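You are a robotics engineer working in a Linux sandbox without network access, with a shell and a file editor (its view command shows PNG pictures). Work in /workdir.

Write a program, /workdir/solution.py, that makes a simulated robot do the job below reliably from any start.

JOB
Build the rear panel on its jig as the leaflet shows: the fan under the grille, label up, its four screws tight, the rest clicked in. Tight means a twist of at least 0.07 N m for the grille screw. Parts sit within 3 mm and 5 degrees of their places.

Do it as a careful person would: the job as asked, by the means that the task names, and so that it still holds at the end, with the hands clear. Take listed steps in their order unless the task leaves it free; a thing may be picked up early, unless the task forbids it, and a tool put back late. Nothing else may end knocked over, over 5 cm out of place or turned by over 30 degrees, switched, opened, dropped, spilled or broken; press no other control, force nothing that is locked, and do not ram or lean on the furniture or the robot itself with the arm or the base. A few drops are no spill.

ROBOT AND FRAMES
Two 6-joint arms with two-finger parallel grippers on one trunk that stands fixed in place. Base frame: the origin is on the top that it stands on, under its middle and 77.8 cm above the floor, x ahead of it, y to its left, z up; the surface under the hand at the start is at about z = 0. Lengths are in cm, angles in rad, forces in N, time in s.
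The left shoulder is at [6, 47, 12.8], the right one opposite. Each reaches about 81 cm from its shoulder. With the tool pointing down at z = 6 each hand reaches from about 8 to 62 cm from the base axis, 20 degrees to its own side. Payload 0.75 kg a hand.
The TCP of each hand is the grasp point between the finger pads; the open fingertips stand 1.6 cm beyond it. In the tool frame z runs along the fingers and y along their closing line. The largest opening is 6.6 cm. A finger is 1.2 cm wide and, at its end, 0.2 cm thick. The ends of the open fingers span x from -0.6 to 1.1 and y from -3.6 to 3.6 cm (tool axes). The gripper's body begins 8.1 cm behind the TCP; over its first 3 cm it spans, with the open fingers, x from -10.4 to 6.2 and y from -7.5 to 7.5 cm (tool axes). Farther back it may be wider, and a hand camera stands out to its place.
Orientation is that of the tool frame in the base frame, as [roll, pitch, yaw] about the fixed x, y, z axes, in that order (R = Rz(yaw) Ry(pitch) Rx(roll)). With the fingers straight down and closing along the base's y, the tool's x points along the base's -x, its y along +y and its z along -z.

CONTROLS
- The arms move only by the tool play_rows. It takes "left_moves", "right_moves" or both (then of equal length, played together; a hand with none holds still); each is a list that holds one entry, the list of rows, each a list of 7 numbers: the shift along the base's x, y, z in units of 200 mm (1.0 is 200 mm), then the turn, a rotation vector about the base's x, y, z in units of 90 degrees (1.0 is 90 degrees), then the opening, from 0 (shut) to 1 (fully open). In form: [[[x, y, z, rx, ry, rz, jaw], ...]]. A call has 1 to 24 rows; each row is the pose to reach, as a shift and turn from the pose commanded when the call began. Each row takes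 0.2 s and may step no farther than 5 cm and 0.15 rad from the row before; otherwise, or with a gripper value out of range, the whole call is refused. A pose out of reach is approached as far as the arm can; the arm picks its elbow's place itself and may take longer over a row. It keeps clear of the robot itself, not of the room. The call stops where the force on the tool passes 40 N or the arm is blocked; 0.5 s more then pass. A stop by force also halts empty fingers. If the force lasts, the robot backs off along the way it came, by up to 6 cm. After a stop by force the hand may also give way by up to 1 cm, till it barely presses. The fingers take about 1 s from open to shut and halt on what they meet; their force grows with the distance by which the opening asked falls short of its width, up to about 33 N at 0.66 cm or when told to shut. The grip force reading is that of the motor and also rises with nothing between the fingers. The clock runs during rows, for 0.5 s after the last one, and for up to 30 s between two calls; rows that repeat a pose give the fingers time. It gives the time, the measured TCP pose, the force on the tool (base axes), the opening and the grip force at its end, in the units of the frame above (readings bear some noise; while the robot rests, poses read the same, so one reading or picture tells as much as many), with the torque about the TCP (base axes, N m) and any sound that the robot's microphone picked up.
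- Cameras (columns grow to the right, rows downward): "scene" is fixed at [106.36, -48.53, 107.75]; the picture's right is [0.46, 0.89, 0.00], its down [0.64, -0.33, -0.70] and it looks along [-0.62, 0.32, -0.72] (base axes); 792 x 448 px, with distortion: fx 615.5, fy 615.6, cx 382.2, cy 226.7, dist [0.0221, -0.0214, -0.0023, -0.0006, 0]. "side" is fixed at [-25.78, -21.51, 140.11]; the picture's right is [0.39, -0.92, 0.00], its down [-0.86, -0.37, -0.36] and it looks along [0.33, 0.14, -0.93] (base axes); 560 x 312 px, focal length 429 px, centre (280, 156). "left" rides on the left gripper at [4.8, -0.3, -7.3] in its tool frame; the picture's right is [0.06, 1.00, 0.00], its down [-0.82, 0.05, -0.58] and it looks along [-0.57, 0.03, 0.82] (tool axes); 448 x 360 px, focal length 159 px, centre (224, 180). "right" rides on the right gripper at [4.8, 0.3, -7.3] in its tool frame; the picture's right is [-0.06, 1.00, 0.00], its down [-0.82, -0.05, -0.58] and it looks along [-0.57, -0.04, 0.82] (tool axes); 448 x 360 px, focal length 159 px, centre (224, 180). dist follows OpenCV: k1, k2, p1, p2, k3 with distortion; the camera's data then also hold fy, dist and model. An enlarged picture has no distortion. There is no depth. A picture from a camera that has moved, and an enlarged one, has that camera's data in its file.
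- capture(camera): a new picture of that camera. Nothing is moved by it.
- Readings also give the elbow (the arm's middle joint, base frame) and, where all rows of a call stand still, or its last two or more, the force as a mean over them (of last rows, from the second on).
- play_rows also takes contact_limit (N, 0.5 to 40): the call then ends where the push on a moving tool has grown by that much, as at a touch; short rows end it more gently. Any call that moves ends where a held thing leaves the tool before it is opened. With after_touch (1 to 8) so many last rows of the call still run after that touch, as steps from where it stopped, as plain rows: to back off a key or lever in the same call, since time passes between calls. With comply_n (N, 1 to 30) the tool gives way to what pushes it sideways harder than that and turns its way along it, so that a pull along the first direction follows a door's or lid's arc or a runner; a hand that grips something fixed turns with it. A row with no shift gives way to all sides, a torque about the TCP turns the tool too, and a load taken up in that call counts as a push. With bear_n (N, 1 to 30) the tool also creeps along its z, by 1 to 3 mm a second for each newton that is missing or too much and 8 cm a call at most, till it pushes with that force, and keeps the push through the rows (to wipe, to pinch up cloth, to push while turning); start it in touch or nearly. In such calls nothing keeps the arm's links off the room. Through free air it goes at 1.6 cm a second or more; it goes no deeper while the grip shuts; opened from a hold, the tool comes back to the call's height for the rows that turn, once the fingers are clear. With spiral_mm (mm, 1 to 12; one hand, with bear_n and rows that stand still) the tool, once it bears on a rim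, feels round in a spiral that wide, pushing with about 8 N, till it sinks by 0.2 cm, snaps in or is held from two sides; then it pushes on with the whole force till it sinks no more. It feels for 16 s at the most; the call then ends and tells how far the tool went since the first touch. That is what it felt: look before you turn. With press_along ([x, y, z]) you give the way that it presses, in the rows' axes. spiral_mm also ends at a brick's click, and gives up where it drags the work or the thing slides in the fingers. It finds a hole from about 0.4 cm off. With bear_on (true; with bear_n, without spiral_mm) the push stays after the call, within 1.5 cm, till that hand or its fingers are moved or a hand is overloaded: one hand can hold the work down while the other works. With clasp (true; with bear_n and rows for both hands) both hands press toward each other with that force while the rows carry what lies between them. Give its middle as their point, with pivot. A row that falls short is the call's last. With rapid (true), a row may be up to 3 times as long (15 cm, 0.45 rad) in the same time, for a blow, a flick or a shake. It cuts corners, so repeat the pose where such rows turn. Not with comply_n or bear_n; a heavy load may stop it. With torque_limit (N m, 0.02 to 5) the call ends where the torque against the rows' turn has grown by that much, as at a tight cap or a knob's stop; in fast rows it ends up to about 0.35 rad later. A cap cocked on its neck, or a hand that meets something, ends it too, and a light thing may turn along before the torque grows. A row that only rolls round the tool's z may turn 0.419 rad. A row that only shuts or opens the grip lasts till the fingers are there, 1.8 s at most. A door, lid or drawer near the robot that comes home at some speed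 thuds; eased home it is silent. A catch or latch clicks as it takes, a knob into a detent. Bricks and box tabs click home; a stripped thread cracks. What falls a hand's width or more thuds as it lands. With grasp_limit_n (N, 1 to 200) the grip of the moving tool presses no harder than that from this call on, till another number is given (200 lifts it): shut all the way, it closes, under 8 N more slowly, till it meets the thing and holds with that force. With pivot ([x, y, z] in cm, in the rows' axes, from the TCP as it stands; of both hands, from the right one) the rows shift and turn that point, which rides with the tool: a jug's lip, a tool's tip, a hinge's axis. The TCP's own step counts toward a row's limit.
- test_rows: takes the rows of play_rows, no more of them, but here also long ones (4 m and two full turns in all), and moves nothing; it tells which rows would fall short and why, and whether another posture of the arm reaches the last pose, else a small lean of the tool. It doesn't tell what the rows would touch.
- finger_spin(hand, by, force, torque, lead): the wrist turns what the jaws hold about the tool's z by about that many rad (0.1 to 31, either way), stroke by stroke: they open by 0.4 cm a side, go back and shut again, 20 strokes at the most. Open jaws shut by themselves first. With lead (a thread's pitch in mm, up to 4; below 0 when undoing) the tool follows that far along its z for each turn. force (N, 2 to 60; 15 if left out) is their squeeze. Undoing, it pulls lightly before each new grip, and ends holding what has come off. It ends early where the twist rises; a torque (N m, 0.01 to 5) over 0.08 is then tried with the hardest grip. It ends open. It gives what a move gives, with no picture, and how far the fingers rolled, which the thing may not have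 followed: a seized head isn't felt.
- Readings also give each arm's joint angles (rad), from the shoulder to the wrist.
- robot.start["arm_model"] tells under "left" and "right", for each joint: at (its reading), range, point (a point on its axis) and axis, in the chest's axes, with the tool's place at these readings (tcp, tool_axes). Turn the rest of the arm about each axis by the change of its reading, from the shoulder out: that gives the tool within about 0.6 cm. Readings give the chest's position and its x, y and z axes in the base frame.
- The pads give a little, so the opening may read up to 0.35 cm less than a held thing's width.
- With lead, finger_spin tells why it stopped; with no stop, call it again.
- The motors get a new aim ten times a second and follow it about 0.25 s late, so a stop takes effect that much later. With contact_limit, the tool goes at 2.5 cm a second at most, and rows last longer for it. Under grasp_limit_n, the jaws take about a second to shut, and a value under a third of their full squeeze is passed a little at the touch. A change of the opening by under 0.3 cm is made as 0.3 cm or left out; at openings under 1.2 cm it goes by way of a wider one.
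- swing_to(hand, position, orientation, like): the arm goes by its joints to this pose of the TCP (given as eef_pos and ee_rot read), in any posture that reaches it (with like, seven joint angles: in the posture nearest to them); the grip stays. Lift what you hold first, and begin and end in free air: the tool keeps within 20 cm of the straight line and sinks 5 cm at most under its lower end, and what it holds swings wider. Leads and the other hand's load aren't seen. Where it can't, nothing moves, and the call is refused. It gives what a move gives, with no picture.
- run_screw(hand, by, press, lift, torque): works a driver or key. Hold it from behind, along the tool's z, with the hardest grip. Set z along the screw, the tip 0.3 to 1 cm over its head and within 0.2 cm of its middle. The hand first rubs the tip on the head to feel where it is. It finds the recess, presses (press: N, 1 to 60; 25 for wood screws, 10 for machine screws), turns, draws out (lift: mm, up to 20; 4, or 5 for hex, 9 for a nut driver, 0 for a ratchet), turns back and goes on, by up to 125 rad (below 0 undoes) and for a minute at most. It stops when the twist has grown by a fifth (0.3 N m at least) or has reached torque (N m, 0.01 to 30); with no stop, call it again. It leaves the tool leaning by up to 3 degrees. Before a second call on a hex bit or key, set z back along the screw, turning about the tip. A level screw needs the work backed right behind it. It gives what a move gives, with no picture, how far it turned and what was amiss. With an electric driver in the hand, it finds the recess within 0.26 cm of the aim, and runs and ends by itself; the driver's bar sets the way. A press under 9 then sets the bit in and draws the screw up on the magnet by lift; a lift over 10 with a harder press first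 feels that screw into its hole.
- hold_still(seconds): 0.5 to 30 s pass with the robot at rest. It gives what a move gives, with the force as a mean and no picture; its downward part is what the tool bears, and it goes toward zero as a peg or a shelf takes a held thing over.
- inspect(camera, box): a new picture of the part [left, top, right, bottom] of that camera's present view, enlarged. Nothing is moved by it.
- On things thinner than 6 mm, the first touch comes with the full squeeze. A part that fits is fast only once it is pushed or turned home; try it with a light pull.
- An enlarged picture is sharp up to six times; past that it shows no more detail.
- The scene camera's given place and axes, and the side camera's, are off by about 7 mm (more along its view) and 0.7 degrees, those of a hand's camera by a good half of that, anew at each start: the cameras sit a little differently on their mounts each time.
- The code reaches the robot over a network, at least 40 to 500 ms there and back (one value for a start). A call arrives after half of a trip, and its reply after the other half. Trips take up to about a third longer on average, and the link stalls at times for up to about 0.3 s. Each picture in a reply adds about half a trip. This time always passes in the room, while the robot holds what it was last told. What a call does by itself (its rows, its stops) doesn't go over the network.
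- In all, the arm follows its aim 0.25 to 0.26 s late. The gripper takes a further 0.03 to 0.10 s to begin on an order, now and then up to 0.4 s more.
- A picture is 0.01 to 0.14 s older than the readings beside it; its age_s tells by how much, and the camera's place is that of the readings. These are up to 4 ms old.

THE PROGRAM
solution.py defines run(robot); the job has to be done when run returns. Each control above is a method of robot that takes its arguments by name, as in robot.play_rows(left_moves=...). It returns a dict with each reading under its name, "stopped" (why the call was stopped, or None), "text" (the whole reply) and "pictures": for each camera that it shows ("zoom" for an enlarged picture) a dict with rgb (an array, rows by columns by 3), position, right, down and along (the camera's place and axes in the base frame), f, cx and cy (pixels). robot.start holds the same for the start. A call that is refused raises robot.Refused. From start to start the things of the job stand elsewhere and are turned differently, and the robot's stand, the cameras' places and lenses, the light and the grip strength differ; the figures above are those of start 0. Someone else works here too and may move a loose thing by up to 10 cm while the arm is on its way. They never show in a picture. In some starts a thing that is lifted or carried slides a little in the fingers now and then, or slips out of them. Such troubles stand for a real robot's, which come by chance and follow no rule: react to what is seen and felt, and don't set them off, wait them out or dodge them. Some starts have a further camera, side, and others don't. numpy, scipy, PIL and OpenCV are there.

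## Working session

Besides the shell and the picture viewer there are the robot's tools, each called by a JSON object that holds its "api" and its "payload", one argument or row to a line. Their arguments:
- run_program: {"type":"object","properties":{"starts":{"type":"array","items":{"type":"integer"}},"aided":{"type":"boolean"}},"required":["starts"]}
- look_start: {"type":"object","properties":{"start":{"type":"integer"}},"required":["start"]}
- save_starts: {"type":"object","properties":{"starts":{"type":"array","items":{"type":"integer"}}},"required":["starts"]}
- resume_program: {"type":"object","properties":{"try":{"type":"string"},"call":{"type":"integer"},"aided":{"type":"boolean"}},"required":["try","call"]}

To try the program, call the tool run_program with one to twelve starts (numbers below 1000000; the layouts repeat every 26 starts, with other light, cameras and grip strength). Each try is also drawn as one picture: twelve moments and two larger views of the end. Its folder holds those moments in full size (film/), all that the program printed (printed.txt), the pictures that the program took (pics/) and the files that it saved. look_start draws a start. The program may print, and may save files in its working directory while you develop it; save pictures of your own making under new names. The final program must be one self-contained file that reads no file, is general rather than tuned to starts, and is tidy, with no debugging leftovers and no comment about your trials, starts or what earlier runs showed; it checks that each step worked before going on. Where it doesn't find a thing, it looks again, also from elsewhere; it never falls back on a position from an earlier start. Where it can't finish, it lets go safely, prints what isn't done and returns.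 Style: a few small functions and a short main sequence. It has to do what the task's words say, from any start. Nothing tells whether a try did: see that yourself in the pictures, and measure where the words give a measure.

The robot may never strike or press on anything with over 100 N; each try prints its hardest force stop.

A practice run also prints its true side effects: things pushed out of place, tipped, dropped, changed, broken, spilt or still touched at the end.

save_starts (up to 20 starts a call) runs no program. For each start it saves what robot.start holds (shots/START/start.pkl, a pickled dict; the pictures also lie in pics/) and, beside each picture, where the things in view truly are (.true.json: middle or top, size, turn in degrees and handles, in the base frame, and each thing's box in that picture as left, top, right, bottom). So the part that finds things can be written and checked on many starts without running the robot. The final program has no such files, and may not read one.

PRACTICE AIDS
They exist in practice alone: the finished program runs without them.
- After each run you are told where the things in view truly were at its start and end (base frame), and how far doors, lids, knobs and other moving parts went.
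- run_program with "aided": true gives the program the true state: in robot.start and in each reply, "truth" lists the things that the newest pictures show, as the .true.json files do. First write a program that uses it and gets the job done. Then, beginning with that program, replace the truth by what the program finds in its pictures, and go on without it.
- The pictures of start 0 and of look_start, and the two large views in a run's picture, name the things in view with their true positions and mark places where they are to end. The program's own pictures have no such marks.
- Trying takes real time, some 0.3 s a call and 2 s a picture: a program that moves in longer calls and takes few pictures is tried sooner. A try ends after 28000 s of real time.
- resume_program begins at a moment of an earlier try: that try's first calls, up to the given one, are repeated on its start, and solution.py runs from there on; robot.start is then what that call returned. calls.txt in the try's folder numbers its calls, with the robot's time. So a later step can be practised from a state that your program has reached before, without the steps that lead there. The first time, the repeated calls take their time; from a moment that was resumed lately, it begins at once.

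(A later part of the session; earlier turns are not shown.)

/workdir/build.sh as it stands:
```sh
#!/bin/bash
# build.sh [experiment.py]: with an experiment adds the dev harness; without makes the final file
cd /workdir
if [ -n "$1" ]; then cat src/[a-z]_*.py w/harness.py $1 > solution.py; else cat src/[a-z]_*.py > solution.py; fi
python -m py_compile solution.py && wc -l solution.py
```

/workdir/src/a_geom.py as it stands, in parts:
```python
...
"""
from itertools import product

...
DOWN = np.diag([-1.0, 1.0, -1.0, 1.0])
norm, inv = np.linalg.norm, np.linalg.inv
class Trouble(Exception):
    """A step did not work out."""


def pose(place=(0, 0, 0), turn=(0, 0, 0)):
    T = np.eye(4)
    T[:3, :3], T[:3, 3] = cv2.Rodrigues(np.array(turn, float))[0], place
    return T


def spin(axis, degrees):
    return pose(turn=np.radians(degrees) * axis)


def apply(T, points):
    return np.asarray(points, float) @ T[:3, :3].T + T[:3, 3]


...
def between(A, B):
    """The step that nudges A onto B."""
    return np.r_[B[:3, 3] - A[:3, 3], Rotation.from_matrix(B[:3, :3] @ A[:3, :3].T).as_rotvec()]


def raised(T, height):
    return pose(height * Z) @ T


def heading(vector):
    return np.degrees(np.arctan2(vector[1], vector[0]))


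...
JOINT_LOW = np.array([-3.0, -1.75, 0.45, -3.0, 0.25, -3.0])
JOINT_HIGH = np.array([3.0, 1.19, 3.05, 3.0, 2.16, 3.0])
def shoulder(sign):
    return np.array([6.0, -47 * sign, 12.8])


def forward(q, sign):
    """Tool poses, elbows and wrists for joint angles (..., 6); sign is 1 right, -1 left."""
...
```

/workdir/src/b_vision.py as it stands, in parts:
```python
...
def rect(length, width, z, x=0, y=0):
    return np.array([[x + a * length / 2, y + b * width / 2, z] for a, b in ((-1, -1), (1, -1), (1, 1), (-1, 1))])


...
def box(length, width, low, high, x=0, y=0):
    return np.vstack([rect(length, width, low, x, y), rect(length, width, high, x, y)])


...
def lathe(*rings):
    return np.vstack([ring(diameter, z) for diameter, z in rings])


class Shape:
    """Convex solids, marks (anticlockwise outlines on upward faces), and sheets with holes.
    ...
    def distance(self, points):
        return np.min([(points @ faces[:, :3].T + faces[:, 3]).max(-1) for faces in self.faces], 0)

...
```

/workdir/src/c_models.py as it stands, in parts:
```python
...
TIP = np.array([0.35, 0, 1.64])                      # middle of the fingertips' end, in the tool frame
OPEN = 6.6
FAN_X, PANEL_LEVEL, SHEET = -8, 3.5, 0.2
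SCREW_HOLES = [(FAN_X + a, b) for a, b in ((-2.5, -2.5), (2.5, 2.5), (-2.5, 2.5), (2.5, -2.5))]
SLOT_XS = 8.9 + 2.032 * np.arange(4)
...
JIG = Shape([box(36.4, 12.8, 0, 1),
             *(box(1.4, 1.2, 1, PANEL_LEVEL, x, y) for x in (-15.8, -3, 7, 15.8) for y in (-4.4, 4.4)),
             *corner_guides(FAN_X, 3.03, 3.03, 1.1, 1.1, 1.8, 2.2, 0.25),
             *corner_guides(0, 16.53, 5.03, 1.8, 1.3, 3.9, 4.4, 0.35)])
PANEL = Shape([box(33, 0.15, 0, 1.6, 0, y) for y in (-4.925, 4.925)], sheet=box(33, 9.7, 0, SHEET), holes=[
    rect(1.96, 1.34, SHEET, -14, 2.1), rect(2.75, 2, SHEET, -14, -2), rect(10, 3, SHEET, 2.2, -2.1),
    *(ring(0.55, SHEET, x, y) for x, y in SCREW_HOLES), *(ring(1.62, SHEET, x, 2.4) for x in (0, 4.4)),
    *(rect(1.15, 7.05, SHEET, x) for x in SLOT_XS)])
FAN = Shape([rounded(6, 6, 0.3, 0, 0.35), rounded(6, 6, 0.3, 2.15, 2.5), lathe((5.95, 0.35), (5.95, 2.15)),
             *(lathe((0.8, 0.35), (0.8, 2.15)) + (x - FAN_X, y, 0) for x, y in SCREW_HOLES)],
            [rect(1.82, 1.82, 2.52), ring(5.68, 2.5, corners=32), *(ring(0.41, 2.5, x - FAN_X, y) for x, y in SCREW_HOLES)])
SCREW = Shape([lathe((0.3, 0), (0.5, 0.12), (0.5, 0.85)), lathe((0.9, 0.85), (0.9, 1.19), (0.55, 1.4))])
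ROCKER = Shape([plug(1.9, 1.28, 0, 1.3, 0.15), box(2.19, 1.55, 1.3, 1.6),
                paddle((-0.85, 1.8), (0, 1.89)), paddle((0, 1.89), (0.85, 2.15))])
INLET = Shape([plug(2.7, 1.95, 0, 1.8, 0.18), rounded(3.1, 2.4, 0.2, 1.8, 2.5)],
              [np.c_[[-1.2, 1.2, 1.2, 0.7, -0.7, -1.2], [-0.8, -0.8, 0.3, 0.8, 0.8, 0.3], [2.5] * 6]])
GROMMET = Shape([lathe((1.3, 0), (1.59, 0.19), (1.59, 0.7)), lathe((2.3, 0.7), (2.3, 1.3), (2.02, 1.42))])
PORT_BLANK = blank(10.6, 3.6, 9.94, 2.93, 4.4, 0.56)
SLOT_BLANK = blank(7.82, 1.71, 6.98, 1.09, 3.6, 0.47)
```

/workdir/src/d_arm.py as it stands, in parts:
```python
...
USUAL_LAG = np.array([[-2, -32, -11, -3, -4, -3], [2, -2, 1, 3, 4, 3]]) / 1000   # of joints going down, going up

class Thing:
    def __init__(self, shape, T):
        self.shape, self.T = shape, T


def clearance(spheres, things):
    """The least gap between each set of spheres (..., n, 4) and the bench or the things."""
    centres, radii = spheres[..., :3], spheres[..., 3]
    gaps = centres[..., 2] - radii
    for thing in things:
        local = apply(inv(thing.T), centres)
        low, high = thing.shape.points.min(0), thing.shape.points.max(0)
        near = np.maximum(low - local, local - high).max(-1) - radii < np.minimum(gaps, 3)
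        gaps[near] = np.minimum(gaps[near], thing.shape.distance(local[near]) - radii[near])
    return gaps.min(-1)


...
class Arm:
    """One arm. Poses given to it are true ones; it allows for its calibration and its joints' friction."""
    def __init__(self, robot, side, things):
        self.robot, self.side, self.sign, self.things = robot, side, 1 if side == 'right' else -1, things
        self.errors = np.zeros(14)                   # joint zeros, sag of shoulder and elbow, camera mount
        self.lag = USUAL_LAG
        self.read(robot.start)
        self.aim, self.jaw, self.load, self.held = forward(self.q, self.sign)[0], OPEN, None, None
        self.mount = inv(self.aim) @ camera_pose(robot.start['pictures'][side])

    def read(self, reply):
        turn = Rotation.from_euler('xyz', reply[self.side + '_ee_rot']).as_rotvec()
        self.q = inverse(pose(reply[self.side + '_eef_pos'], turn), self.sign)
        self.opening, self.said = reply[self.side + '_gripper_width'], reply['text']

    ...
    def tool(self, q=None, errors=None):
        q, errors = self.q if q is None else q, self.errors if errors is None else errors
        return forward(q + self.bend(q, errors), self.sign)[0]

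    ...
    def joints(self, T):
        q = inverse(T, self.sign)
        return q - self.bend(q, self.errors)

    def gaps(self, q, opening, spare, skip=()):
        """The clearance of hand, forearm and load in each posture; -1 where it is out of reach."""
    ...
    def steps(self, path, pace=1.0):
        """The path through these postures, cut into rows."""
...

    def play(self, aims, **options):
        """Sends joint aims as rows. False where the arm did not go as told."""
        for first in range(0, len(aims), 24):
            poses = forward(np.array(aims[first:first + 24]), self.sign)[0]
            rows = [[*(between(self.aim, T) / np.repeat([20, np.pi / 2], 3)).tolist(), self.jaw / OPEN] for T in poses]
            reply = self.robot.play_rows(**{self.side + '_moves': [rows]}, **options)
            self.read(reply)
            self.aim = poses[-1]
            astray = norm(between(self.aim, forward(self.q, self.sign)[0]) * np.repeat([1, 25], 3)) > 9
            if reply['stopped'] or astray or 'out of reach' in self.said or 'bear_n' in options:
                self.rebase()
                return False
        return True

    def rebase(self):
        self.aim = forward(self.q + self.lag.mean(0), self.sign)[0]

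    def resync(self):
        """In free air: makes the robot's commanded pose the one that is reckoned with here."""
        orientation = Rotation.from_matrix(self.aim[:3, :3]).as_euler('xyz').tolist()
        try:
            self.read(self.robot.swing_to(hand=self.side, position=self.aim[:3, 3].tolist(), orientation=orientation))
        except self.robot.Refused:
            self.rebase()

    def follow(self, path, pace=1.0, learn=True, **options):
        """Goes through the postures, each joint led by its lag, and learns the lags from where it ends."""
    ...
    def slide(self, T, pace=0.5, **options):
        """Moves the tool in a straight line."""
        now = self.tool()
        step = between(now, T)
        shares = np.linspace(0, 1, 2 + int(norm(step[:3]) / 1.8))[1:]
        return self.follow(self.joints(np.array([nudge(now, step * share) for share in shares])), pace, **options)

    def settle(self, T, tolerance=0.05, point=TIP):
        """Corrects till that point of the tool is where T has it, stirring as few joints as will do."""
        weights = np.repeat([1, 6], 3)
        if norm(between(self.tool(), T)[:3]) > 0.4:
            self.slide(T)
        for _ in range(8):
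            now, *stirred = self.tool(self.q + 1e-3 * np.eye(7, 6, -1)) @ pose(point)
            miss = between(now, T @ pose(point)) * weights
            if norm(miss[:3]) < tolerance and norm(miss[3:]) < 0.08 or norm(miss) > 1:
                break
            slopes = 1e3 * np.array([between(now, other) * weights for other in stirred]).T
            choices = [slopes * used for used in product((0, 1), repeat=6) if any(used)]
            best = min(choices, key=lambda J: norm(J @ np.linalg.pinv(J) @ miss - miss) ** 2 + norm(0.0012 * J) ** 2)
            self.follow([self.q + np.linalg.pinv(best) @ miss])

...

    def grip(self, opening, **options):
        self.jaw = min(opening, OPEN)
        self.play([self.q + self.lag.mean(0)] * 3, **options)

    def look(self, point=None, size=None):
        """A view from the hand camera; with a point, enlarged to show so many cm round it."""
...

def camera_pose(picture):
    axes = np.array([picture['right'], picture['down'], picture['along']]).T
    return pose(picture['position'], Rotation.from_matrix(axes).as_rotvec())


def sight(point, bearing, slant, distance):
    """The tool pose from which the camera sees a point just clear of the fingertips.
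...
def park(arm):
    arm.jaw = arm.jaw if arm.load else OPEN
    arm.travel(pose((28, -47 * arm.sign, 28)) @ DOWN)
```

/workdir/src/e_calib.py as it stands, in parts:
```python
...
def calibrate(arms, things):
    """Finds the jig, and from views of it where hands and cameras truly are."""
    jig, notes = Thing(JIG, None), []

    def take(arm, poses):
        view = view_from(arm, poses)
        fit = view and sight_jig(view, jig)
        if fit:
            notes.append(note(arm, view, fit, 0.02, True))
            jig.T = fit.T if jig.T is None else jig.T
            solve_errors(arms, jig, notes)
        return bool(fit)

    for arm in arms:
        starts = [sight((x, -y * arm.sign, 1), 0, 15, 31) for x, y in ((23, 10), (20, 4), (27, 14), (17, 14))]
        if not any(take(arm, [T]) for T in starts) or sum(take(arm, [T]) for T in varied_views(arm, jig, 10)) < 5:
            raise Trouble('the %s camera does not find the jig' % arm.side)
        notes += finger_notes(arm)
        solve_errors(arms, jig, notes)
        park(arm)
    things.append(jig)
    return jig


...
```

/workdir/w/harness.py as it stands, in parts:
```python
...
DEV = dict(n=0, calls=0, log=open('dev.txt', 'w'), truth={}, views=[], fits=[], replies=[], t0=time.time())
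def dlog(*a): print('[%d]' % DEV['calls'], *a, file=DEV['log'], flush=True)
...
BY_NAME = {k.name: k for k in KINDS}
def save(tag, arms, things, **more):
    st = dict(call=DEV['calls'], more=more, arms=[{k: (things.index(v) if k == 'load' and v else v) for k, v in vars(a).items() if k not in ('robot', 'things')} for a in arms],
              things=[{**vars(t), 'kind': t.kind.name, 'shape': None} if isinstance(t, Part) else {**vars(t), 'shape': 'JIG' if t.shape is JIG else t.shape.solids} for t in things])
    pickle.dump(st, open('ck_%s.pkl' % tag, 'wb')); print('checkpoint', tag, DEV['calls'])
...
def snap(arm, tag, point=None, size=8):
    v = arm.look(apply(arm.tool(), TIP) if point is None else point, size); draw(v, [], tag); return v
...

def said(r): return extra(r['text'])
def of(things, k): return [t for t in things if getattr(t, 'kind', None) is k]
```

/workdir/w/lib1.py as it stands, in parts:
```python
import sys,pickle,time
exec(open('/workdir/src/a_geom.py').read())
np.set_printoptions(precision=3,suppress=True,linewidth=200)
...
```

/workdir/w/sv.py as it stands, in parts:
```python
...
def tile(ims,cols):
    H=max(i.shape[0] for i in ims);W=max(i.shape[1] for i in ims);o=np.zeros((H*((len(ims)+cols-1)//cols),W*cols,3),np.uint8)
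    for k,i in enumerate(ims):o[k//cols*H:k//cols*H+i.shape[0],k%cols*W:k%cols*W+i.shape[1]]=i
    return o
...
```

View /workdir/w/m.png

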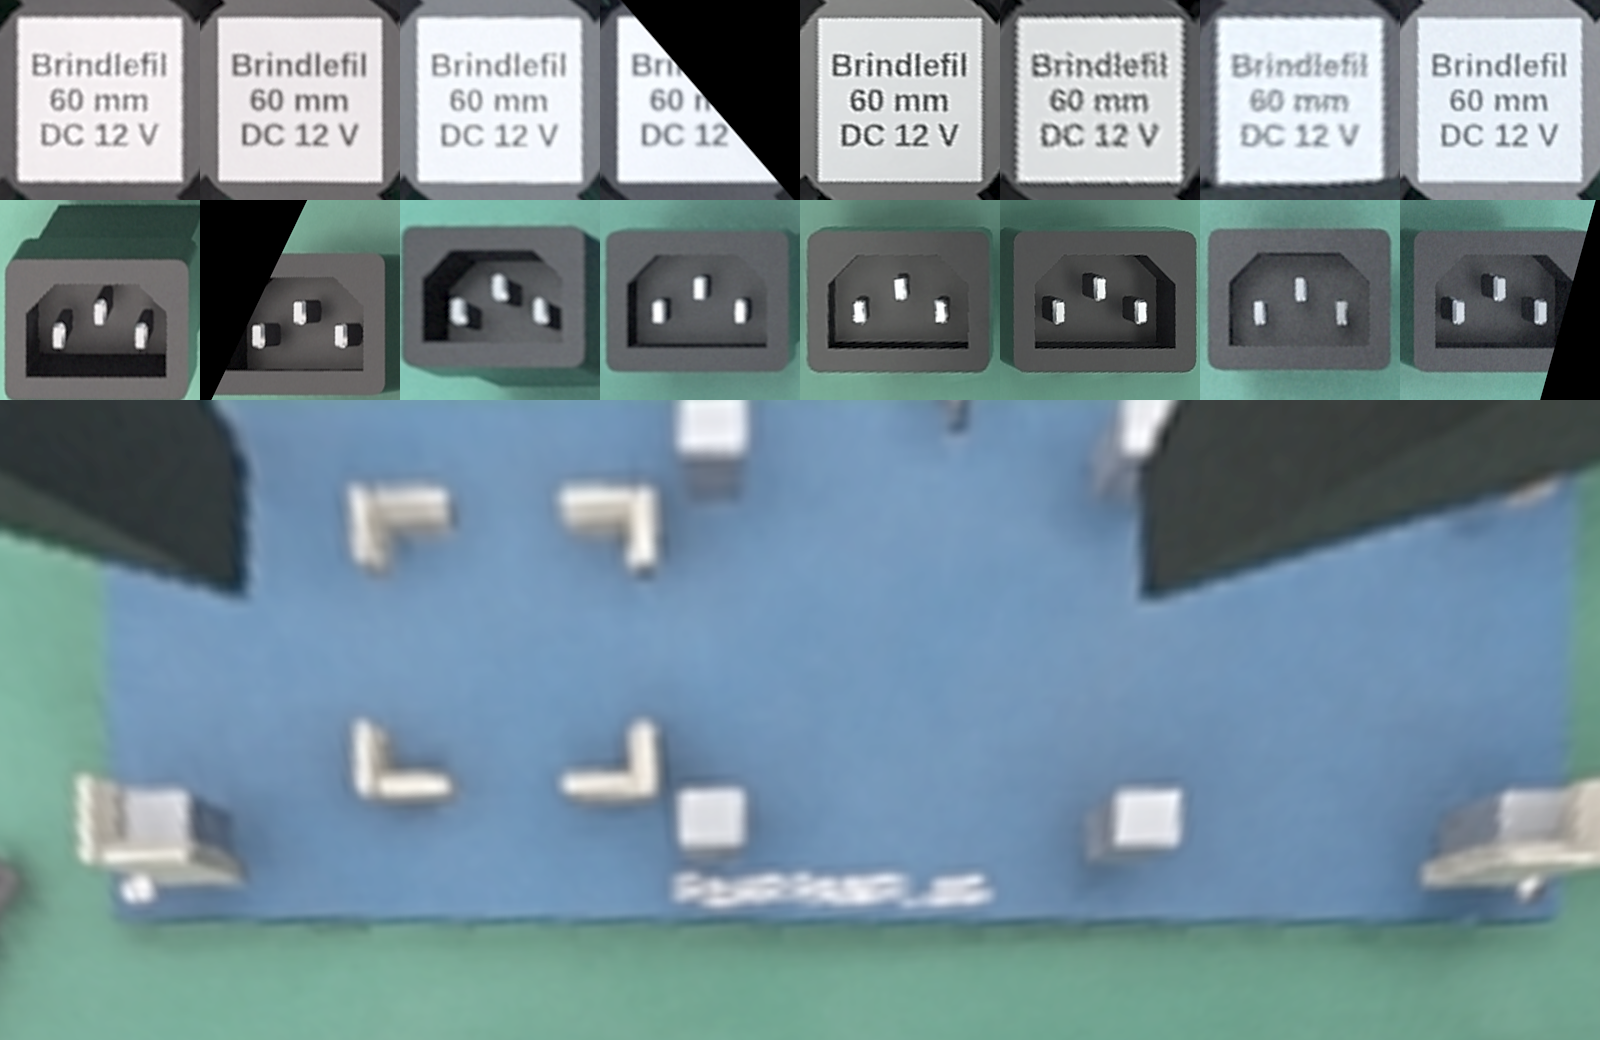

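```bash
cd /workdir; cp -r src w/src_ctx4; python - <<'E'
import re
p='src/d_arm.py'; s=open(p).read()
s=s.replace('''

class Thing:
    def __init__(self, shape, T):
        self.shape, self.T = shape, T
''','''HAND_REACH = 2.5                                     # the clearance kept on the way, where there is room
CHANCE = np.random.default_rng(0)


class Thing:
    """Something to keep clear of. In pictures it hides what its cover does."""

    def __init__(self, shape, T, cover=None):
        self.shape, self.T, self.cover = shape, T, shape.solids if cover is None else cover
''').replace('HAND_REACH','BERTH').replace('BERTH = 2.5                                     #','BERTH = 2.5                                          #')
s=s.replace('''        self.lag = USUAL_LAG
        self.read(robot.start)
        self.aim, self.jaw, self.load, self.held = forward(self.q, self.sign)[0], OPEN, None, None
''','''        self.lag, self.jaw, self.other, self.parked = USUAL_LAG, OPEN, None, True
        self.load = self.held = self.pinch = None    # the part in the hand, its pose in the tool, its width
        self.read(robot.start)
        self.aim = forward(self.q, self.sign)[0]
''')
a=s.index('    def play(self'); b=s.index('    def resync(self')
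s=s[:a]+'''    def play(self, aims, **options):
        """Sends joint aims as rows. False where the arm did not go as told."""
        for first in range(0, len(aims), 24):
            poses = forward(np.array(aims[first:first + 24]), self.sign)[0]
            rows = [[*(between(self.aim, T) / np.repeat([20, np.pi / 2], 3)).tolist(), self.jaw / OPEN] for T in poses]
            reply = self.robot.play_rows(**{self.side + '_moves': [rows]}, **options)
            self.read(reply)
            now = forward(self.q, self.sign)[0]
            astray = norm(between(poses[-1], now) * np.repeat([1, 25], 3)) > 9
            halted = reply['stopped'] or astray or 'out of reach' in self.said or 'bear_n' in options
            self.aim = now if halted else poses[-1]
            if self.load:
                self.load.T = self.tool() @ self.held
                if self.opening < 0.5 * self.pinch:
                    part, self.load = self.load, None
                    raise Lost(part)
            if halted:
                return False
        return True

'''+s[b:]
s=s.replace('''        except self.robot.Refused:
            self.rebase()
''','''        except self.robot.Refused:
            self.aim = forward(self.q, self.sign)[0]
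''')
a=s.index('    def settle(self'); b=s.index('    def grip(self')
s=s[:a]+'''    def settle(self, T, tolerance=0.05, point=TIP, height=1.0):
        """Corrects till that point of the tool is where T has it, stirring as few joints as will do.

        height is how much a miss upward or downward counts.
        """
        weights = np.array([1, 1, height, 6, 6, 6])
        for _ in range(10):
            now, *stirred = self.tool(self.q + 1e-3 * np.eye(7, 6, -1)) @ pose(point)
            miss = between(now, T @ pose(point)) * weights
            if norm(miss[:3]) < tolerance and norm(miss[3:]) < 0.08:
                break
            if norm(miss) > 0.5:
                self.slide(T)
                continue
            slopes = 1e3 * np.array([between(now, other) * weights for other in stirred]).T
            choices = [slopes * used for used in product((0, 1), repeat=6) if any(used)]
            best = min(choices, key=lambda J: norm(J @ np.linalg.pinv(J) @ miss - miss) ** 2 + norm(0.0012 * J) ** 2)
            self.follow([self.q + np.linalg.pinv(best) @ miss])
        if norm(miss) > 0.5:
            raise Trouble('the %s hand does not get to its place' % self.side)

    def dipped(self, q, depth):
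        """The posture in which the shoulder alone has lowered the tool by depth."""
        return q + depth / norm((self.tool(q)[:3, 3] - shoulder(self.sign))[:2]) * np.eye(6)[1]

    def route(self, goal):
        """Postures by which the arm gets to goal, keeping clear of everything."""
        ends = np.clip([self.q, goal], JOINT_LOW + 1e-3, JOINT_HIGH - 1e-3)
        tools, room = self.tool(ends), self.gaps(ends, self.jaw, 0.5) - 0.3

        def clear(a, b):
            rows = self.steps([a, b], 0.5)
            away = norm(self.tool(rows)[:, None, :3, 3] - tools[:, :3, 3], axis=2)
            return (self.gaps(rows, self.jaw, 0.5) > np.minimum((room + 0.15 * away).min(1), BERTH)).all()

        vias = [ends[1], *(self.joints(raised(T, height)) for height in (5, 10, 16) for T in tools)]
        vias += list(np.tile(ends, (200, 1)) + CHANCE.normal((0, -0.25, 0, 0, 0, 0), (0.3, 0.3, 0.4, 0.4, 0.4, 0.9), (400, 6)))
        trees = [[ends[0]]], [[goal]]
        for via in vias:
            paths = [min(tree, key=lambda path: norm(path[-1] - via)) for tree in trees]
            free = [clear(path[-1], via) for path in paths]
            if all(free):
                return shortened([*paths[0], via, *paths[1][::-1]], clear)[1:]
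            for tree, path in compress(zip(trees, paths), free):
                tree.append([*path, via])
        raise Trouble('no clear way for the %s arm' % self.side)

    def travel(self, T):
        if not self.other.parked:
            park(self.other)
        self.parked = False
        for _ in range(3):
            if self.follow(self.route(self.joints(T)), 0.7 if self.load else 1.0):
                return
        raise Trouble('the %s arm cannot get there' % self.side)

'''+s[b:]
s=s.replace('''def camera_pose(picture):''','''def shortened(path, clear):
    """The path without the postures that it can do without."""
    if len(path) < 3:
        return path
    last = next((i for i in range(len(path) - 1, 1, -1) if clear(path[0], path[i])), 1)
    return [path[0], *shortened(path[last:], clear)]


def camera_pose(picture):''')
s=s.replace('''    arm.travel(pose((28, -47 * arm.sign, 28)) @ DOWN)
''','''    arm.travel(pose((28, -47 * arm.sign, 31)) @ DOWN)
    arm.resync()
    arm.parked = True
''')
s=s.replace('np.minimum(gaps, 3)','np.minimum(gaps, BERTH + 0.5)')
open(p,'w').write(s)
p='src/a_geom.py'; s=open(p).read()
s=s.replace('from itertools import product','from itertools import compress, product')
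s=s.replace('''    """A step did not work out."""
''','''    """A step did not work out."""


class Lost(Trouble):
    """A part is not where it was taken to be."""

    def __init__(self, part):
        super().__init__('the %s is not where it was' % part.kind.name)
        self.part = part
''')
open(p,'w').write(s)
p='src/c_models.py'; s=open(p).read()
s+='''JIG_FITTINGS = [*JIG.solids[1:], box(8.2, 1, 1, 1.05, 0, -5.7), *(box(1, 1, 1, 1.2, x, y) for x in (-17.4, 17.4) for y in (-5.6, 5.6))]
LEAFLET = Shape([np.vstack([rect(42.5, 19, 0), rect(42.5, 4, 26.5, 0, 7.5)])])
DRIVER_STAND = Shape([box(20, 8, 0, 6), *(lathe((4.6, 6), (4.6, top)) + x * X for x, top in ((-4.35, 19), (4.35, 23.5)))])
SCREW_REST = Shape([box(11, 3, 0, 1.2)])
'''
open(p,'w').write(s)
p='src/e_calib.py'; s=open(p).read()
s=s.replace('Thing(JIG, None), []','Thing(JIG, None, JIG_FITTINGS), []')
open(p,'w').write(s)
E
cat > src/f_room.py <<'E'


# ---------------------------------------------------------------- the workstation

def robot_things():
    """The post, with the room that the robot keeps round it, and the arms' feet."""
    post = [lathe((11, 0), (11, 6.5)), lathe((8, 0), (8, 130))]
    foot = Shape([lathe((21, 0), (21, 2)), lathe((12.5, 0), (19.4, 9), (19.4, 17)), box(16, 10, 0, 7, -11)])
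    return [Thing(Shape([lathe((11, 0), (11, 2), (18, 8), (18, 130))]), pose(), post),
            *(Thing(foot, pose((6, y, 0))) for y in (-47, 47))]


def unknown_things():
    """Where things may stand, till the cameras have seen them."""
    return [Thing(Shape([solid]), pose(), []) for solid in
            (box(40, 90, 0, 28, 66, -5), box(14, 36, 0, 24, 35, -30), box(90, 140, 0, 5, 30, 0))]


def wake(arms):
    """Both arms rise, draw back and park."""
    for arm, other in zip(arms, arms[::-1]):
        arm.other, fold = other, max(0.9 - arm.q[2], 0)
        arm.follow([arm.q + (0, -0.35 - 0.6 * fold, fold, 0, 0, 0)], learn=False)
    for arm in arms:
        park(arm)
E
cat > src/g_kinds.py <<'E'


# ---------------------------------------------------------------- the parts and how they are held

ROUND, TUMBLING = range(0, 360, 20), range(-150, 151, 6)


def pinch(height, width, bearing=0, y=0):
    """Where the fingers may close on a part: a frame whose y is their closing line, and the width there."""
    return pose((0, y, height)) @ spin(Z, bearing), width


class Kind:
    """A sort of part.

    seats are its places in the frame of the mounted panel; so far above them is its entry. It looks
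    the same when turned by its twins, and may lie on the bench in its rests. grips are tool poses in its
    frame: at each pinch, so deep in the fingers, at each of the leans. It is fitted by the first pinches,
    at leans within a range. A print (points, 1 for light or -1 for dark, step) shows how it is turned.
    """

    def __init__(self, name, shape, seats, entry, pinches, twins=(0, 180), rests=(), leans=range(-60, 61, 10),
                 fitting=(2, -20, 20), depth=(0, 0, 0.5), print_=None):
        self.name, self.shape, self.seats, self.entry, self.print = name, shape, seats, entry, print_
        self.twins = np.array([spin(Z, angle) for angle in twins])
        self.rests = [pose(-apply(T, shape.middle) * (1, 1, 0) - apply(T, shape.points)[:, 2].min() * Z) @ T
                      for T in (pose(), *rests)]
        low, high = shape.points.min(0), shape.points.max(0)
        grid = np.array(list(product(*(np.linspace(a, b, 2 + int((b - a) / 2.5)) for a, b in zip(low, high)))))
        self.skin = grid if len(grid) > 8 else shape.points[ConvexHull(shape.points).vertices]
        count, least, most = fitting
        self.grips, self.widths, self.fitting = map(np.array, zip(*(
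            (frame @ spin(Z, flip) @ spin(Y, lean) @ DOWN @ pose(depth - TIP), width,
             0.12 * abs(lean - (least + most) / 2) if i < count and least <= lean <= most else np.inf)
            for (i, (frame, width)), flip, lean in product(enumerate(pinches), (0, 180), leans))))


def dots(spots, length, width, z):
    return np.array([(x + a * length, y + b * width, z) for x, y in spots for a in (-0.5, 0, 0.5) for b in (-0.5, 0, 0.5)])


FANS = Kind('fan', FAN, [pose((FAN_X, 0, -2.5))], 1.2, [pinch(1.9, 6), pinch(1.9, 6, 90)], (0,), fitting=(2, -30, 30),
            print_=(dots([(-0.73, 0.39), (0.73, 0.39)], 0.06, 0.18, 2.52), -1, 90))
PANELS = Kind('panel', PANEL, [pose()], 0.9, [pinch(0.95, 0.15, 0, y) for y in (-4.925, 4.925)], (0,))
SCREWS = Kind('screw', SCREW, [pose((x, y, -0.35)) for x, y in SCREW_HOLES], 0.55, [pinch(1.02, 0.9)], ROUND,
              [spin(Y, 75), spin(Y, 110), spin(Y, 180)], TUMBLING, (1, -48, -30), (-0.1, 0, 0.28))
ROCKERS = Kind('rocker', ROCKER, [pose((-14, 2.1, SHEET - 1.3))], 1.3,
               [pinch(1.45, 2.19, 90), pinch(1.45, 1.55), (pose(Z) @ spin(X, 90), 2), (pose(Z) @ spin(X, -90), 2)], (0,),
               [spin(X, 82), spin(X, -82)], TUMBLING, depth=(0, 0, 0.3))
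INLETS = Kind('inlet', INLET, [pose((-14, -2, SHEET - 1.8))], 1.8, [pinch(2.4, 2.4), pinch(2.4, 3.1, 90)], (0,),
              print_=(dots([(-0.7, -0.2), (0, 0.2), (0.7, -0.2)], 0.15, 0.2, 2.3), 1, 180))
PORT_BLANKS = Kind('port blank', PORT_BLANK, [pose((2.2, -2.1, SHEET - 0.58))], 0.58, [pinch(1.5, 0.56)])
GROMMETS = Kind('grommet', GROMMET, [pose((x, 2.4, SHEET - 0.7)) for x in (0, 4.4)], 0.7, [pinch(1.3, 2.3)], ROUND)
SLOT_BLANKS = Kind('slot blank', SLOT_BLANK, [pose((x, 0, SHEET - 0.58)) @ spin(Z, 90) for x in SLOT_XS], 0.58, [pinch(1.5, 0.47)])
KINDS = FANS, PANELS, SCREWS, ROCKERS, INLETS, PORT_BLANKS, GROMMETS, SLOT_BLANKS        # in the leaflet's order


class Part(Thing):
    def __init__(self, kind, T):
        super().__init__(kind.shape, T)
        self.kind, self.home = kind, False

    def middle(self):
        return apply(self.T, self.shape.middle)


def parts(things, kind):
    return [thing for thing in things if isinstance(thing, Part) and thing.kind is kind]
E
cat > src/i_plan.py <<'E'


# ---------------------------------------------------------------- planning the moves

HOVER, MOVE_COST = 3.0, 6


def gape(width):
    return min(width + 1.1, OPEN)


def hold_costs(arm, part, places, grips, widths=None):
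    """For each place and grip: how awkward that hold is, and which twin of the place suits it best.

    Only where the grips' widths are given is the hand checked against the things round it.
    """
    holds = part.kind.twins[:, None] @ grips
    up = np.einsum('pi,tgij->ptgj', places[:, 2, :3], holds[..., :3, :3])
    live = np.nonzero((up[..., 2] < -0.45) & (abs(up[..., 1]) < 0.3))
    tools = places[live[0]] @ holds[live[1:]]
    q = arm.joints(tools)
    cost = 1.7 * np.arccos(np.minimum(-tools[:, 2, 2], 1)) + 4 * np.maximum(abs(q[:, 2] - 1.7) - 0.7, 0) + 0.1 * abs(q[:, 5])
    cost[~((q > JOINT_LOW + (0, 0, 0.05, 0, 0.2, 0)) & (q < JOINT_HIGH - 0.05)).all(1)] = np.inf
    for width in [] if widths is None else set(widths):
        for poses, need in ((raised(tools, 0.25), 0.04), (raised(tools, HOVER), 0.3), (tools @ pose(-HOVER * Z), 0.3)):
            check = np.flatnonzero(np.isfinite(cost) & (widths[live[2]] == width))
            cost[check[arm.gaps(arm.joints(poses[check]), gape(width), 0.4, [part]) < need]] = np.inf
    costs = np.full(up.shape[:3], np.inf)
    costs[live] = cost
    return costs.min(1), costs.argmin(1)


def free_spots(part, things):
    """A dozen places spread over the bench that have room for the part."""
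    spots = np.array([(x, y, 0.0) for x in range(10, 47, 2) for y in range(-30, 31, 2)])
    room = np.min([t.shape.distance(apply(inv(t.T), spots + 0.4 * Z)) for t in things if t is not part], 0) - part.shape.radius
    merit, chosen = np.where(room > 2, 4 * np.minimum(room, 5) - abs(spots[:, 1]), -np.inf), []
    while len(chosen) < 12 and np.isfinite(merit.max()):
        chosen.append(spots[merit.argmax()])
        merit[norm(spots - chosen[-1], axis=1) < 7.5] = -np.inf
    return chosen


def cheapest(costs, direct):
    """The places and holds by which a part gets from place 0 to place 1, given each hold's cost at each place."""
    value = np.where(np.arange(len(costs)) == 1, 0, np.inf)
    for _ in range(4):
        onward = (costs + value[:, None]).min(0)
        value[2:] = MOVE_COST + (costs[2:] + onward).min(1)
    way, holds = [0], []
    while way[-1] != 1:
        totals = costs[way[-1]] + costs + value[:, None]
        totals[1] += 0 if direct or len(way) > 1 else np.inf
        if not np.isfinite(totals.min()):
            return None, None
        place, hold = np.unravel_index(totals.argmin(), totals.shape)
        way, holds = way + [place], holds + [hold]
    return way, holds


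def plan(arms, part, goal, direct, doubt):
    """The next move toward the goal: straight there, or to a spot from which that is easier.

    Gives the arm, its grip, the part's pose at both ends and whether that is the goal. With doubt,
    after a failure, it may choose otherwise than before.
    """
    kind = part.kind
    places = np.array([part.T, goal] + [pose(spot) @ spin(Z, yaw) @ rest for spot in free_spots(part, arms[0].things)
                                        for yaw in range(0, 360, 30) for rest in kind.rests])
    costs, twins = np.concatenate([hold_costs(arm, part, places, kind.grips) for arm in arms], 2)
    extra = CHANCE.uniform(0, 2 * doubt, costs.shape)
    extra[1] += np.tile(kind.fitting, 2)
    extra[2:] += (places[2:, 2, 2:3] < -0.1) * 3
    checked = set()
    while True:
        way, holds = cheapest(costs + extra, direct)
        if not way:
            raise Trouble('no way to move the ' + kind.name)
        if checked >= set(way):
            arm, grip = divmod(holds[0], len(kind.grips))
            ends = [places[place] @ kind.twins[int(twins[place, holds[0]])] for place in way[:2]]
            return arms[arm], grip, *ends, way[1] == 1
        fresh = list(set(way) - checked)
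        costs[fresh], twins[fresh] = np.concatenate([hold_costs(arm, part, places[fresh], kind.grips, kind.widths) for arm in arms], 2)
        checked |= set(fresh)
E
cat > w/t4.py <<'E'
import sys
src=''.join(open('/workdir/src/'+f).read() for f in ('a_geom.py','b_vision.py','c_models.py','d_arm.py','e_calib.py','f_room.py','g_kinds.py','i_plan.py'))
exec(src); import pickle,time
np.set_printoptions(precision=2,suppress=True,linewidth=200)
NAMES = {'exhaust fan': 'fan', 'rear panel': 'panel', 'grille screw': 'screw', 'power inlet': 'inlet', 'snap-in rocker': 'rocker', 'grommet': 'grommet', 'port blank': 'port blank', 'slot blank': 'slot blank'}
BY={k.name:k for k in KINDS}
def true_part(t):
    k = BY[NAMES[t['name']]]; R = spin(Z, t['yaw'] + 90 * (k is SLOT_BLANKS)); 
    rest=min(k.rests,key=lambda r:abs(np.degrees(np.arccos(r[2,2]))-t['tilt']))
    return Part(k, pose((*t['centre'][:2],float(k is SCREWS and t['centre'][2]>1.1))) @ R @ rest)
L=pickle.load(open('/workdir/w/layouts.pkl','rb'))
def world(s):
    J,ts=L[s]; things=robot_things(); arms=[]
    for side in('left','right'):
        a=Arm.__new__(Arm); a.side=side; a.sign=1 if side=='right' else -1; a.things=things; a.errors=np.zeros(14); a.load=None; a.jaw=OPEN; arms.append(a)
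    things.append(Thing(JIG,J)); ps=[true_part(t) for t in ts if t['name'] in NAMES]; things+=ps
    d=[t for t in ts if 'screwdriver' in t['name']]
    sy=(d[0]['centre'][1]+(4.35 if 'elec' in d[0]['name'] else -4.35)) if d else -38; sx=d[0]['centre'][0] if d else 29.5
    things+=[Thing(DRIVER_STAND,pose((sx,sy,0))@spin(Z,-90)),Thing(SCREW_REST,pose((sx-14.5,sy+4.25,0))@spin(Z,-90))]
    l=[t for t in ts if 'leafl' in t['name']]; P=parts(things,PANELS)[0].T
    things.append(Thing(LEAFLET,pose((*l[0]['centre'][:2],0))@spin(Z,l[0]['yaw']) if l else pose((P[0,3]+19,P[1,3],0))@spin(Z,-90)))
    return arms,things,J
def tilt(T): return round(np.degrees(np.arccos(np.clip(-T[2,2],-1,1))))
def moves(arms,p,goal,direct=True):
    out=''
    for k in range(5):
        try: arm,g,a,b,final=plan(arms,p,goal,direct,0)
        except Trouble: return out+' FAIL@%s'%p.T[:2,3].round()
        G=p.kind.grips[g]; out+='%s%d/%d '%(arm.side[0].upper(),tilt(a@G),tilt(b@G))
        q=min(arm.joints(a@G)[2],arm.joints(b@G)[2])
        if q<.7: out+='(q3 %.2f)'%q
        p.T=b
        if -.6<b[2,2]<-.1: p.T=pose((*b[:2,3],0))@spin(Z,heading(b[:3,2]))@SCREWS.rests[1]
        if final or not direct: return out
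if __name__=='__main__':
  for s in map(int,sys.argv[1:]):
    arms,things,J=world(s); F=J@pose(PANEL_LEVEL*Z); t0=time.time(); o=[]
    for p in parts(things,SCREWS):
        if p.middle()[2]>1.1: o.append('clear '+moves(arms,p,F@SCREWS.seats[0],False))
    for k in KINDS:
        o.append(k.name[:4]+': '+', '.join(moves(arms,p,F@seat) for p,seat in zip(parts(things,k),k.seats)))
    print(s,'%.0fs'%(time.time()-t0),' | '.join(o),flush=True)
E
python w/t4.py 0 1 2
```

```text
0 8s clear R3/3  | fan: L0/0  | pane: L0/0  | scre:  FAIL@[33. -9.], R33/42 ,  FAIL@[ 36. -19.] | rock: L46/36 L0/0  | inle: L0/0  | port: L0/0  | grom: R0/0 , R0/0  | slot: L10/10 R0/0 (q3 0.70), L10/10 R0/0 (q3 0.70), L10/10 R0/0 , L50/50 R0/0 
1 6s fan: L0/1  | pane: L0/1  | scre:  FAIL@[12. -6.], R3/3 L39/35 , R33/42  | rock: L46/36 L0/1  | inle: L0/1  | port: L0/1  | grom: R10/10 , R0/1  | slot: L0/1 , L10/9 , L0/1 , L0/1 
2 8s clear R3/3  | clear R3/3  | fan:  FAIL@[10. -1.] | pane: R0/0  | scre: R27/48 ,  FAIL@[ -0. -12.], R39/36  | rock: L46/36 L0/0  | inle: L10/10  | port: L0/0  | grom: R0/0 , R0/0  | slot: L30/30 R0/0 , L30/30 R0/0 , R20/20 (q3 0.59), L30/30 R0/0 
```

```bash
cd /workdir; cat > w/t5.py <<'E'
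__name__='x'; exec(open('/workdir/w/t4.py').read())
def why(arms,p,T):
    k=p.kind
    for arm in arms:
        r,tw=hold_costs(arm,p,T[None],k.grips); e,_=hold_costs(arm,p,T[None],k.grips,k.widths); print(' ',arm.side,'rough',np.isfinite(r).sum(),'exact',np.isfinite(e).sum(), 'fit',np.isfinite(e+k.fitting).sum())
        if not np.isfinite(e).any():
            for g in np.flatnonzero(np.isfinite(r[0]))[::2]:
                tool=T@k.twins[tw[0,g]]@k.grips[g]; o=[]
                for P in (raised(tool,.25),raised(tool,3),tool@pose(-3*Z)):
                    keep=arm.things; gs=[]
                    for t in [None]+keep:
                        arm.things=[t] if t else []; gs.append(arm.gaps(arm.joints(P[None]),gape(k.widths[g]),.4,[p])[0])
                    arm.things=keep; o.append('%.2f(%d)'%(min(gs),np.argmin(gs)-1))
                print('     ',tool[:3,2],o)
for s,k,xy in eval(sys.argv[1]):
    arms,things,J=world(s); F=J@pose(PANEL_LEVEL*Z); p=min(parts(things,k),key=lambda p:norm(p.T[:2,3]-xy))
    for kk in KINDS[:KINDS.index(k)]:
        for q,seat in zip(parts(things,kk),kk.seats): q.T=F@seat
    print(s,k.name,p.T[:3,3],len(free_spots(p,things)),[getattr(getattr(t,'kind',0),'name','')[:4]+str(i) for i,t in enumerate(things)]); why(arms,p,p.T)
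    for seat in k.seats: print(' goal'); why(arms,p,F@seat)
E
python w/t5.py "[(0,SCREWS,(33,-9)),(2,FANS,(10,-1))]"
```

```text
0 screw [32.8 -8.6  1.4] 12 ['0', '1', '2', '3', 'fan4', 'pane5', 'scre6', 'scre7', 'scre8', 'inle9', 'rock10', 'port11', 'grom12', 'grom13', 'slot14', 'slot15', 'slot16', 'slot17', '18', '19', '20']
  left rough 24 exact 0 fit 0
      [ 0.47 -0.16 -0.87] ['-1.59(5)', '0.01(5)', '-0.16(3)']
      [-0.32 -0.59 -0.74] ['-1.42(5)', '-0.59(5)', '-0.13(5)']
      [ 0.63 -0.51 -0.59] ['-3.64(3)', '-3.31(5)', '-1.76(3)']
      [-0.42 -0.76 -0.5 ] ['-1.67(5)', '-0.61(5)', '-0.44(5)']
      [ 0.58 -0.47 -0.67] ['-2.04(5)', '-0.50(5)', '-0.58(5)']
      [ 0.11 -0.58 -0.81] ['-1.47(5)', '-0.26(3)', '-0.03(3)']
      [ 0.47 -0.16 -0.87] ['-1.59(5)', '0.01(5)', '-0.16(3)']
      [-0.32 -0.59 -0.74] ['-1.42(5)', '-0.59(5)', '-0.13(5)']
      [ 0.63 -0.51 -0.59] ['-3.64(3)', '-3.31(5)', '-1.76(3)']
      [-0.42 -0.76 -0.5 ] ['-1.67(5)', '-0.61(5)', '-0.44(5)']
      [ 0.58 -0.47 -0.67] ['-2.04(5)', '-0.50(5)', '-0.58(5)']
      [ 0.11 -0.58 -0.81] ['-1.47(5)', '-0.26(3)', '-0.03(3)']
  right rough 24 exact 0 fit 0
      [ 0.1  -0.49 -0.87] ['-1.34(5)', '-0.30(3)', '-0.14(3)']
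      [ 0.34 -0.57 -0.74] ['-2.33(5)', '-0.97(5)', '-1.75(5)']
      [ 0.39  0.71 -0.59] ['-1.83(3)', '-0.80(5)', '-1.70(5)']
      [ 0.67 -0.55 -0.5 ] ['-1.63(5)', '-1.41(5)', '-1.52(5)']
      [ 0.74  0.01 -0.67] ['-2.01(5)', '-0.66(5)', '-1.02(5)']
      [ 0.55  0.21 -0.81] ['-1.08(5)', '-0.00(5)', '-0.52(3)']
      [ 0.1  -0.49 -0.87] ['-1.34(5)', '-0.30(3)', '-0.14(3)']
      [ 0.34 -0.57 -0.74] ['-2.33(5)', '-0.97(5)', '-1.75(5)']
      [ 0.39  0.71 -0.59] ['-1.83(3)', '-0.80(5)', '-1.70(5)']
      [ 0.67 -0.55 -0.5 ] ['-1.63(5)', '-1.41(5)', '-1.52(5)']
      [ 0.74  0.01 -0.67] ['-2.01(5)', '-0.66(5)', '-1.02(5)']
      [ 0.55  0.21 -0.81] ['-1.08(5)', '-0.00(5)', '-0.52(3)']
 goal
  left rough 42 exact 40 fit 8
  right rough 42 exact 34 fit 8
 goal
  left rough 42 exact 36 fit 8
  right rough 42 exact 36 fit 8
 goal
  left rough 42 exact 40 fit 8
  right rough 38 exact 30 fit 8
 goal
  left rough 42 exact 40 fit 8
  right rough 42 exact 36 fit 8
2 fan [10.2 -1.2  0. ] 4 ['0', '1', '2', '3', 'fan4', 'pane5', 'scre6', 'scre7', 'scre8', 'inle9', 'rock10', 'port11', 'grom12', 'grom13', 'slot14', 'slot15', 'slot16', 'slot17', '18', '19', '20']
  left rough 32 exact 0 fit 0
      [-0.87 -0.02 -0.5 ] ['-1.08(3)', '0.13(3)', '-1.38(3)']
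      [-0.64 -0.01 -0.77] ['-0.23(0)', '-0.23(0)', '1.68(0)']
      [-0.34 -0.01 -0.94] ['-5.34(0)', '-5.34(0)', '-4.33(0)']
      [ 0.  0. -1.] ['-10.08(0)', '-10.08(0)', '-10.08(0)']
      [ 0.34  0.01 -0.94] ['-10.68(0)', '-10.68(0)', '-11.19(0)']
      [ 0.64  0.01 -0.77] ['-11.35(0)', '-11.35(0)', '-11.41(0)']
      [ 0.87  0.02 -0.5 ] ['-10.81(0)', '-11.66(0)', '-9.52(0)']
      [ 0.77  0.01 -0.64] ['-10.55(0)', '-10.55(0)', '-11.38(0)']
      [ 0.5   0.01 -0.87] ['-11.92(0)', '-11.92(0)', '-11.19(0)']
      [ 0.17  0.   -0.98] ['-6.56(0)', '-6.56(0)', '-7.08(0)']
      [-0.17 -0.   -0.98] ['-3.43(0)', '-3.43(0)', '-2.92(0)']
      [-0.5  -0.01 -0.87] ['0.03(0)', '0.03(0)', '1.51(0)']
      [-0.77 -0.01 -0.64] ['-1.41(3)', '0.04(3)', '-0.66(3)']
      [ 0.01 -0.34 -0.94] ['-6.85(0)', '-6.85(0)', '-6.39(0)']
      [ 0.  0. -1.] ['-7.08(0)', '-7.08(0)', '-7.08(0)']
      [-0.01  0.34 -0.94] ['-4.79(0)', '-4.80(0)', '-4.33(0)']
  right rough 34 exact 0 fit 0
      [-0.87 -0.02 -0.5 ] ['-1.08(3)', '0.13(3)', '-1.38(3)']
      [-0.64 -0.01 -0.77] ['-0.23(0)', '-0.23(0)', '1.68(0)']
      [-0.34 -0.01 -0.94] ['-5.34(0)', '-5.34(0)', '-4.33(0)']
      [ 0.  0. -1.] ['-10.08(0)', '-10.08(0)', '-10.08(0)']
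      [ 0.34  0.01 -0.94] ['-10.68(0)', '-10.68(0)', '-11.19(0)']
      [ 0.64  0.01 -0.77] ['-11.35(0)', '-11.35(0)', '-11.41(0)']
      [ 0.87  0.02 -0.5 ] ['-10.81(0)', '-11.66(0)', '-9.52(0)']
      [ 0.77  0.01 -0.64] ['-10.55(0)', '-10.55(0)', '-11.38(0)']
      [ 0.5   0.01 -0.87] ['-11.92(0)', '-11.92(0)', '-11.19(0)']
      [ 0.17  0.   -0.98] ['-6.56(0)', '-6.56(0)', '-7.08(0)']
      [-0.17 -0.   -0.98] ['-3.43(0)', '-3.43(0)', '-2.92(0)']
      [-0.5  -0.01 -0.87] ['0.03(0)', '0.03(0)', '1.51(0)']
      [-0.77 -0.01 -0.64] ['-1.41(3)', '0.04(3)', '-0.66(3)']
      [-0.02  0.87 -0.5 ] ['-1.93(0)', '-3.02(0)', '-0.66(0)']
      [-0.01  0.34 -0.94] ['-5.26(0)', '-5.26(0)', '-4.77(0)']
      [ 0.  0. -1.] ['-7.21(0)', '-7.21(0)', '-7.21(0)']
      [ 0.01 -0.34 -0.94] ['-6.56(0)', '-6.56(0)', '-6.01(0)']
 goal
  left rough 45 exact 32 fit 27
  right rough 27 exact 17 fit 17
```

```bash
cd /workdir; sed -i 's/range(-150, 151, 6)/range(-180, 180, 6)/' src/g_kinds.py; mv src/j_handle.py w/j_handle_old.py
cat > exp/e18.py <<'E'
def experiment(robot):
    things = robot_things() + unknown_things()
    arms = [Arm(robot, side, things) for side in ('left', 'right')]; wake(arms)
    arm = arms[1]; arm.travel(pose((24, -24, 14)) @ DOWN); arm.resync(); R = []
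    v = arm.look(); 
    first = True
    for z in (2, 8):
      for out in (0, 20, 40):
        for yaw in (0, 45, 90, 135, 180, 270):
            B = spin(Z, -50); rs = np.linspace(22, 2, 24)
            Ts = np.array([B @ pose((r, 0, z)) @ spin(Y, out) @ spin(Z, yaw) @ DOWN for r in rs])
            rows = [[*(between(arm.aim, T) / np.repeat([20, np.pi / 2], 3)).tolist(), 0.5] for T in Ts]
            try: t = extra(robot.test_rows(right_moves=[rows])['text'])
            except robot.Refused as e: t = 'refused ' + str(e)
            R.append((z, out, yaw, t))
            if first: print(t[:900]); first = False
    pickle.dump(R, open('post.pkl', 'wb'))
    arm.travel(sight((0, 0, 8), 120, 55, 38)); snap(arm, 'post', np.array((0, 0, 8)), 30)
E
./build.sh exp/e18.py
```

```text
1087 solution.py
```

{"api": "run_program", "payload": {
  "starts": [0],
  "aided": true
}}

```text
start 0: the program crashed; ended at 0 s after 0 calls; force stops 0; side effects: none; picture: runs/050_start0/film.png
truly, at the start (base frame, cm): exhaust fan middle [15.1, -4.4, 1.3], turned -85.0 degrees; rear panel middle [40.4, 1.8, 0.8], turned -90.0 degrees; grille screw middle [32.8, -8.6, 0.7], turned 41.0 degrees; grille screw middle [26.7, -5.8, 1.4], turned -34.0 degrees; grille screw middle [36.3, -19.0, 0.4], turned 0.0 degrees; power inlet middle [33.5, 45.3, 1.3], turned 176.0 degrees; snap-in rocker middle [25.5, 34.8, 0.8], turned -49.0 degrees; port blank middle [33.0, 25.5, 0.9], turned -155.0 degrees; grommet middle [22.8, -46.9, 0.7], turned 113.0 degrees; grommet middle [14.6, -30.0, 0.7], turned 161.0 degrees; slot blank middle [49.0, 23.5, 0.9], turned -67.0 degrees; slot blank middle [40.6, 37.5, 0.9], turned 177.0 degrees; slot blank middle [21.9, 27.4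, 0.9], turned -115.0 degrees; slot blank middle [17.6, 15.4, 0.9], turned -177.0 degrees; cross screwdriver middle [34.5, -28.6, 10.1], turned -90.0 degrees; rear panel leaflet middle [59.3, -2.6, 13.3], turned -89.0 degrees
truly, at the end (base frame, cm): exhaust fan middle [15.1, -4.4, 1.3], turned -85.0 degrees; rear panel middle [40.4, 1.8, 0.8], turned -90.0 degrees; grille screw middle [32.8, -8.6, 0.7], turned 41.0 degrees; grille screw middle [26.7, -5.8, 1.4], turned -34.0 degrees; grille screw middle [36.3, -19.0, 0.4], turned 0.0 degrees; power inlet middle [33.5, 45.3, 1.3], turned 176.0 degrees; snap-in rocker middle [25.5, 34.8, 0.8], turned -49.0 degrees; port blank middle [33.0, 25.5, 0.9], turned -155.0 degrees; grommet middle [22.8, -46.9, 0.7], turned 113.0 degrees; grommet middle [14.6, -30.0, 0.7], turned 161.0 degrees; slot blank middle [49.0, 23.5, 0.9], turned -67.0 degrees; slot blank middle [40.6, 37.5, 0.9], turned 177.0 degrees; slot blank middle [21.9, 27.4, 0.9], turned -115.0 degrees; slot blank middle [17.6, 15.4, 0.9], turned -177.0 degrees; cross screwdriver middle [34.5, -28.6, 10.1], turned -90.0 degrees; rear panel leaflet middle [59.3, -2.6, 13.3], turned -89.0 degrees
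Traceback (most recent call last):
  File "solution.py", line 1064, in <module>
    _rebase = Arm.rebase
              ^^^^^^^^^^
AttributeError: type object 'Arm' has no attribute 'rebase'
```

```bash
cd /workdir; python - <<'E'
s=open('w/harness.py').read()
a=s.index('_rebase = Arm.rebase'); b=s.index('def said(r)')
s=s[:a]+s[b:]
a=s.index('def save(tag'); b=s.index('NAMES = {')
s=s[:a]+'''SHAPES = {k: v for k, v in globals().items() if isinstance(v, Shape)}
def save(tag, arms, things, **more):
    st = dict(call=DEV['calls'], more=more, arms=[{k: (things.index(v) if k == 'load' and v else v) for k, v in vars(a).items() if k not in ('robot', 'things', 'other')} for a in arms],
              things=[{**vars(t), 'kind': t.kind.name, 'shape': None} if isinstance(t, Part) else {**vars(t), 'shape': next((k for k, v in SHAPES.items() if v is t.shape), t.shape.solids)} for t in things])
    pickle.dump(st, open('ck_%s.pkl' % tag, 'wb')); dlog('checkpoint', tag, DEV['calls'])
def restore(robot, run, tag):
    import glob
    st = pickle.load(open(glob.glob('/workdir/runs/%s_*/ck_%s.pkl' % (run, tag))[0], 'rb')); DEV['calls'] = st['call']; things = []; arms = []
    for d in st['things']:
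        t = Part(BY_NAME[d['kind']], None) if 'kind' in d else Thing(SHAPES[d['shape']] if isinstance(d['shape'], str) else Shape(d['shape']), None)
        vars(t).update({k: v for k, v in d.items() if k not in ('kind', 'shape') and not (k == 'cover' and 'kind' in d)}); things.append(t)
    things[:3] = robot_things()
    for d in st['arms']:
        a = Arm.__new__(Arm); vars(a).update(d, robot=robot, things=things); a.load = None if d['load'] is None else things[d['load']]; arms.append(a)
    arms[0].other, arms[1].other = arms[::-1]
    DEV['more'] = st['more']
    return arms, things, next(t for t in things if t.shape is JIG)
'''+s[b:]
open('w/harness.py','w').write(s)
E
./build.sh exp/e18.py; cd /tmp && python -c "exec(open('/workdir/solution.py').read())"
```

```text
1086 solution.py
```

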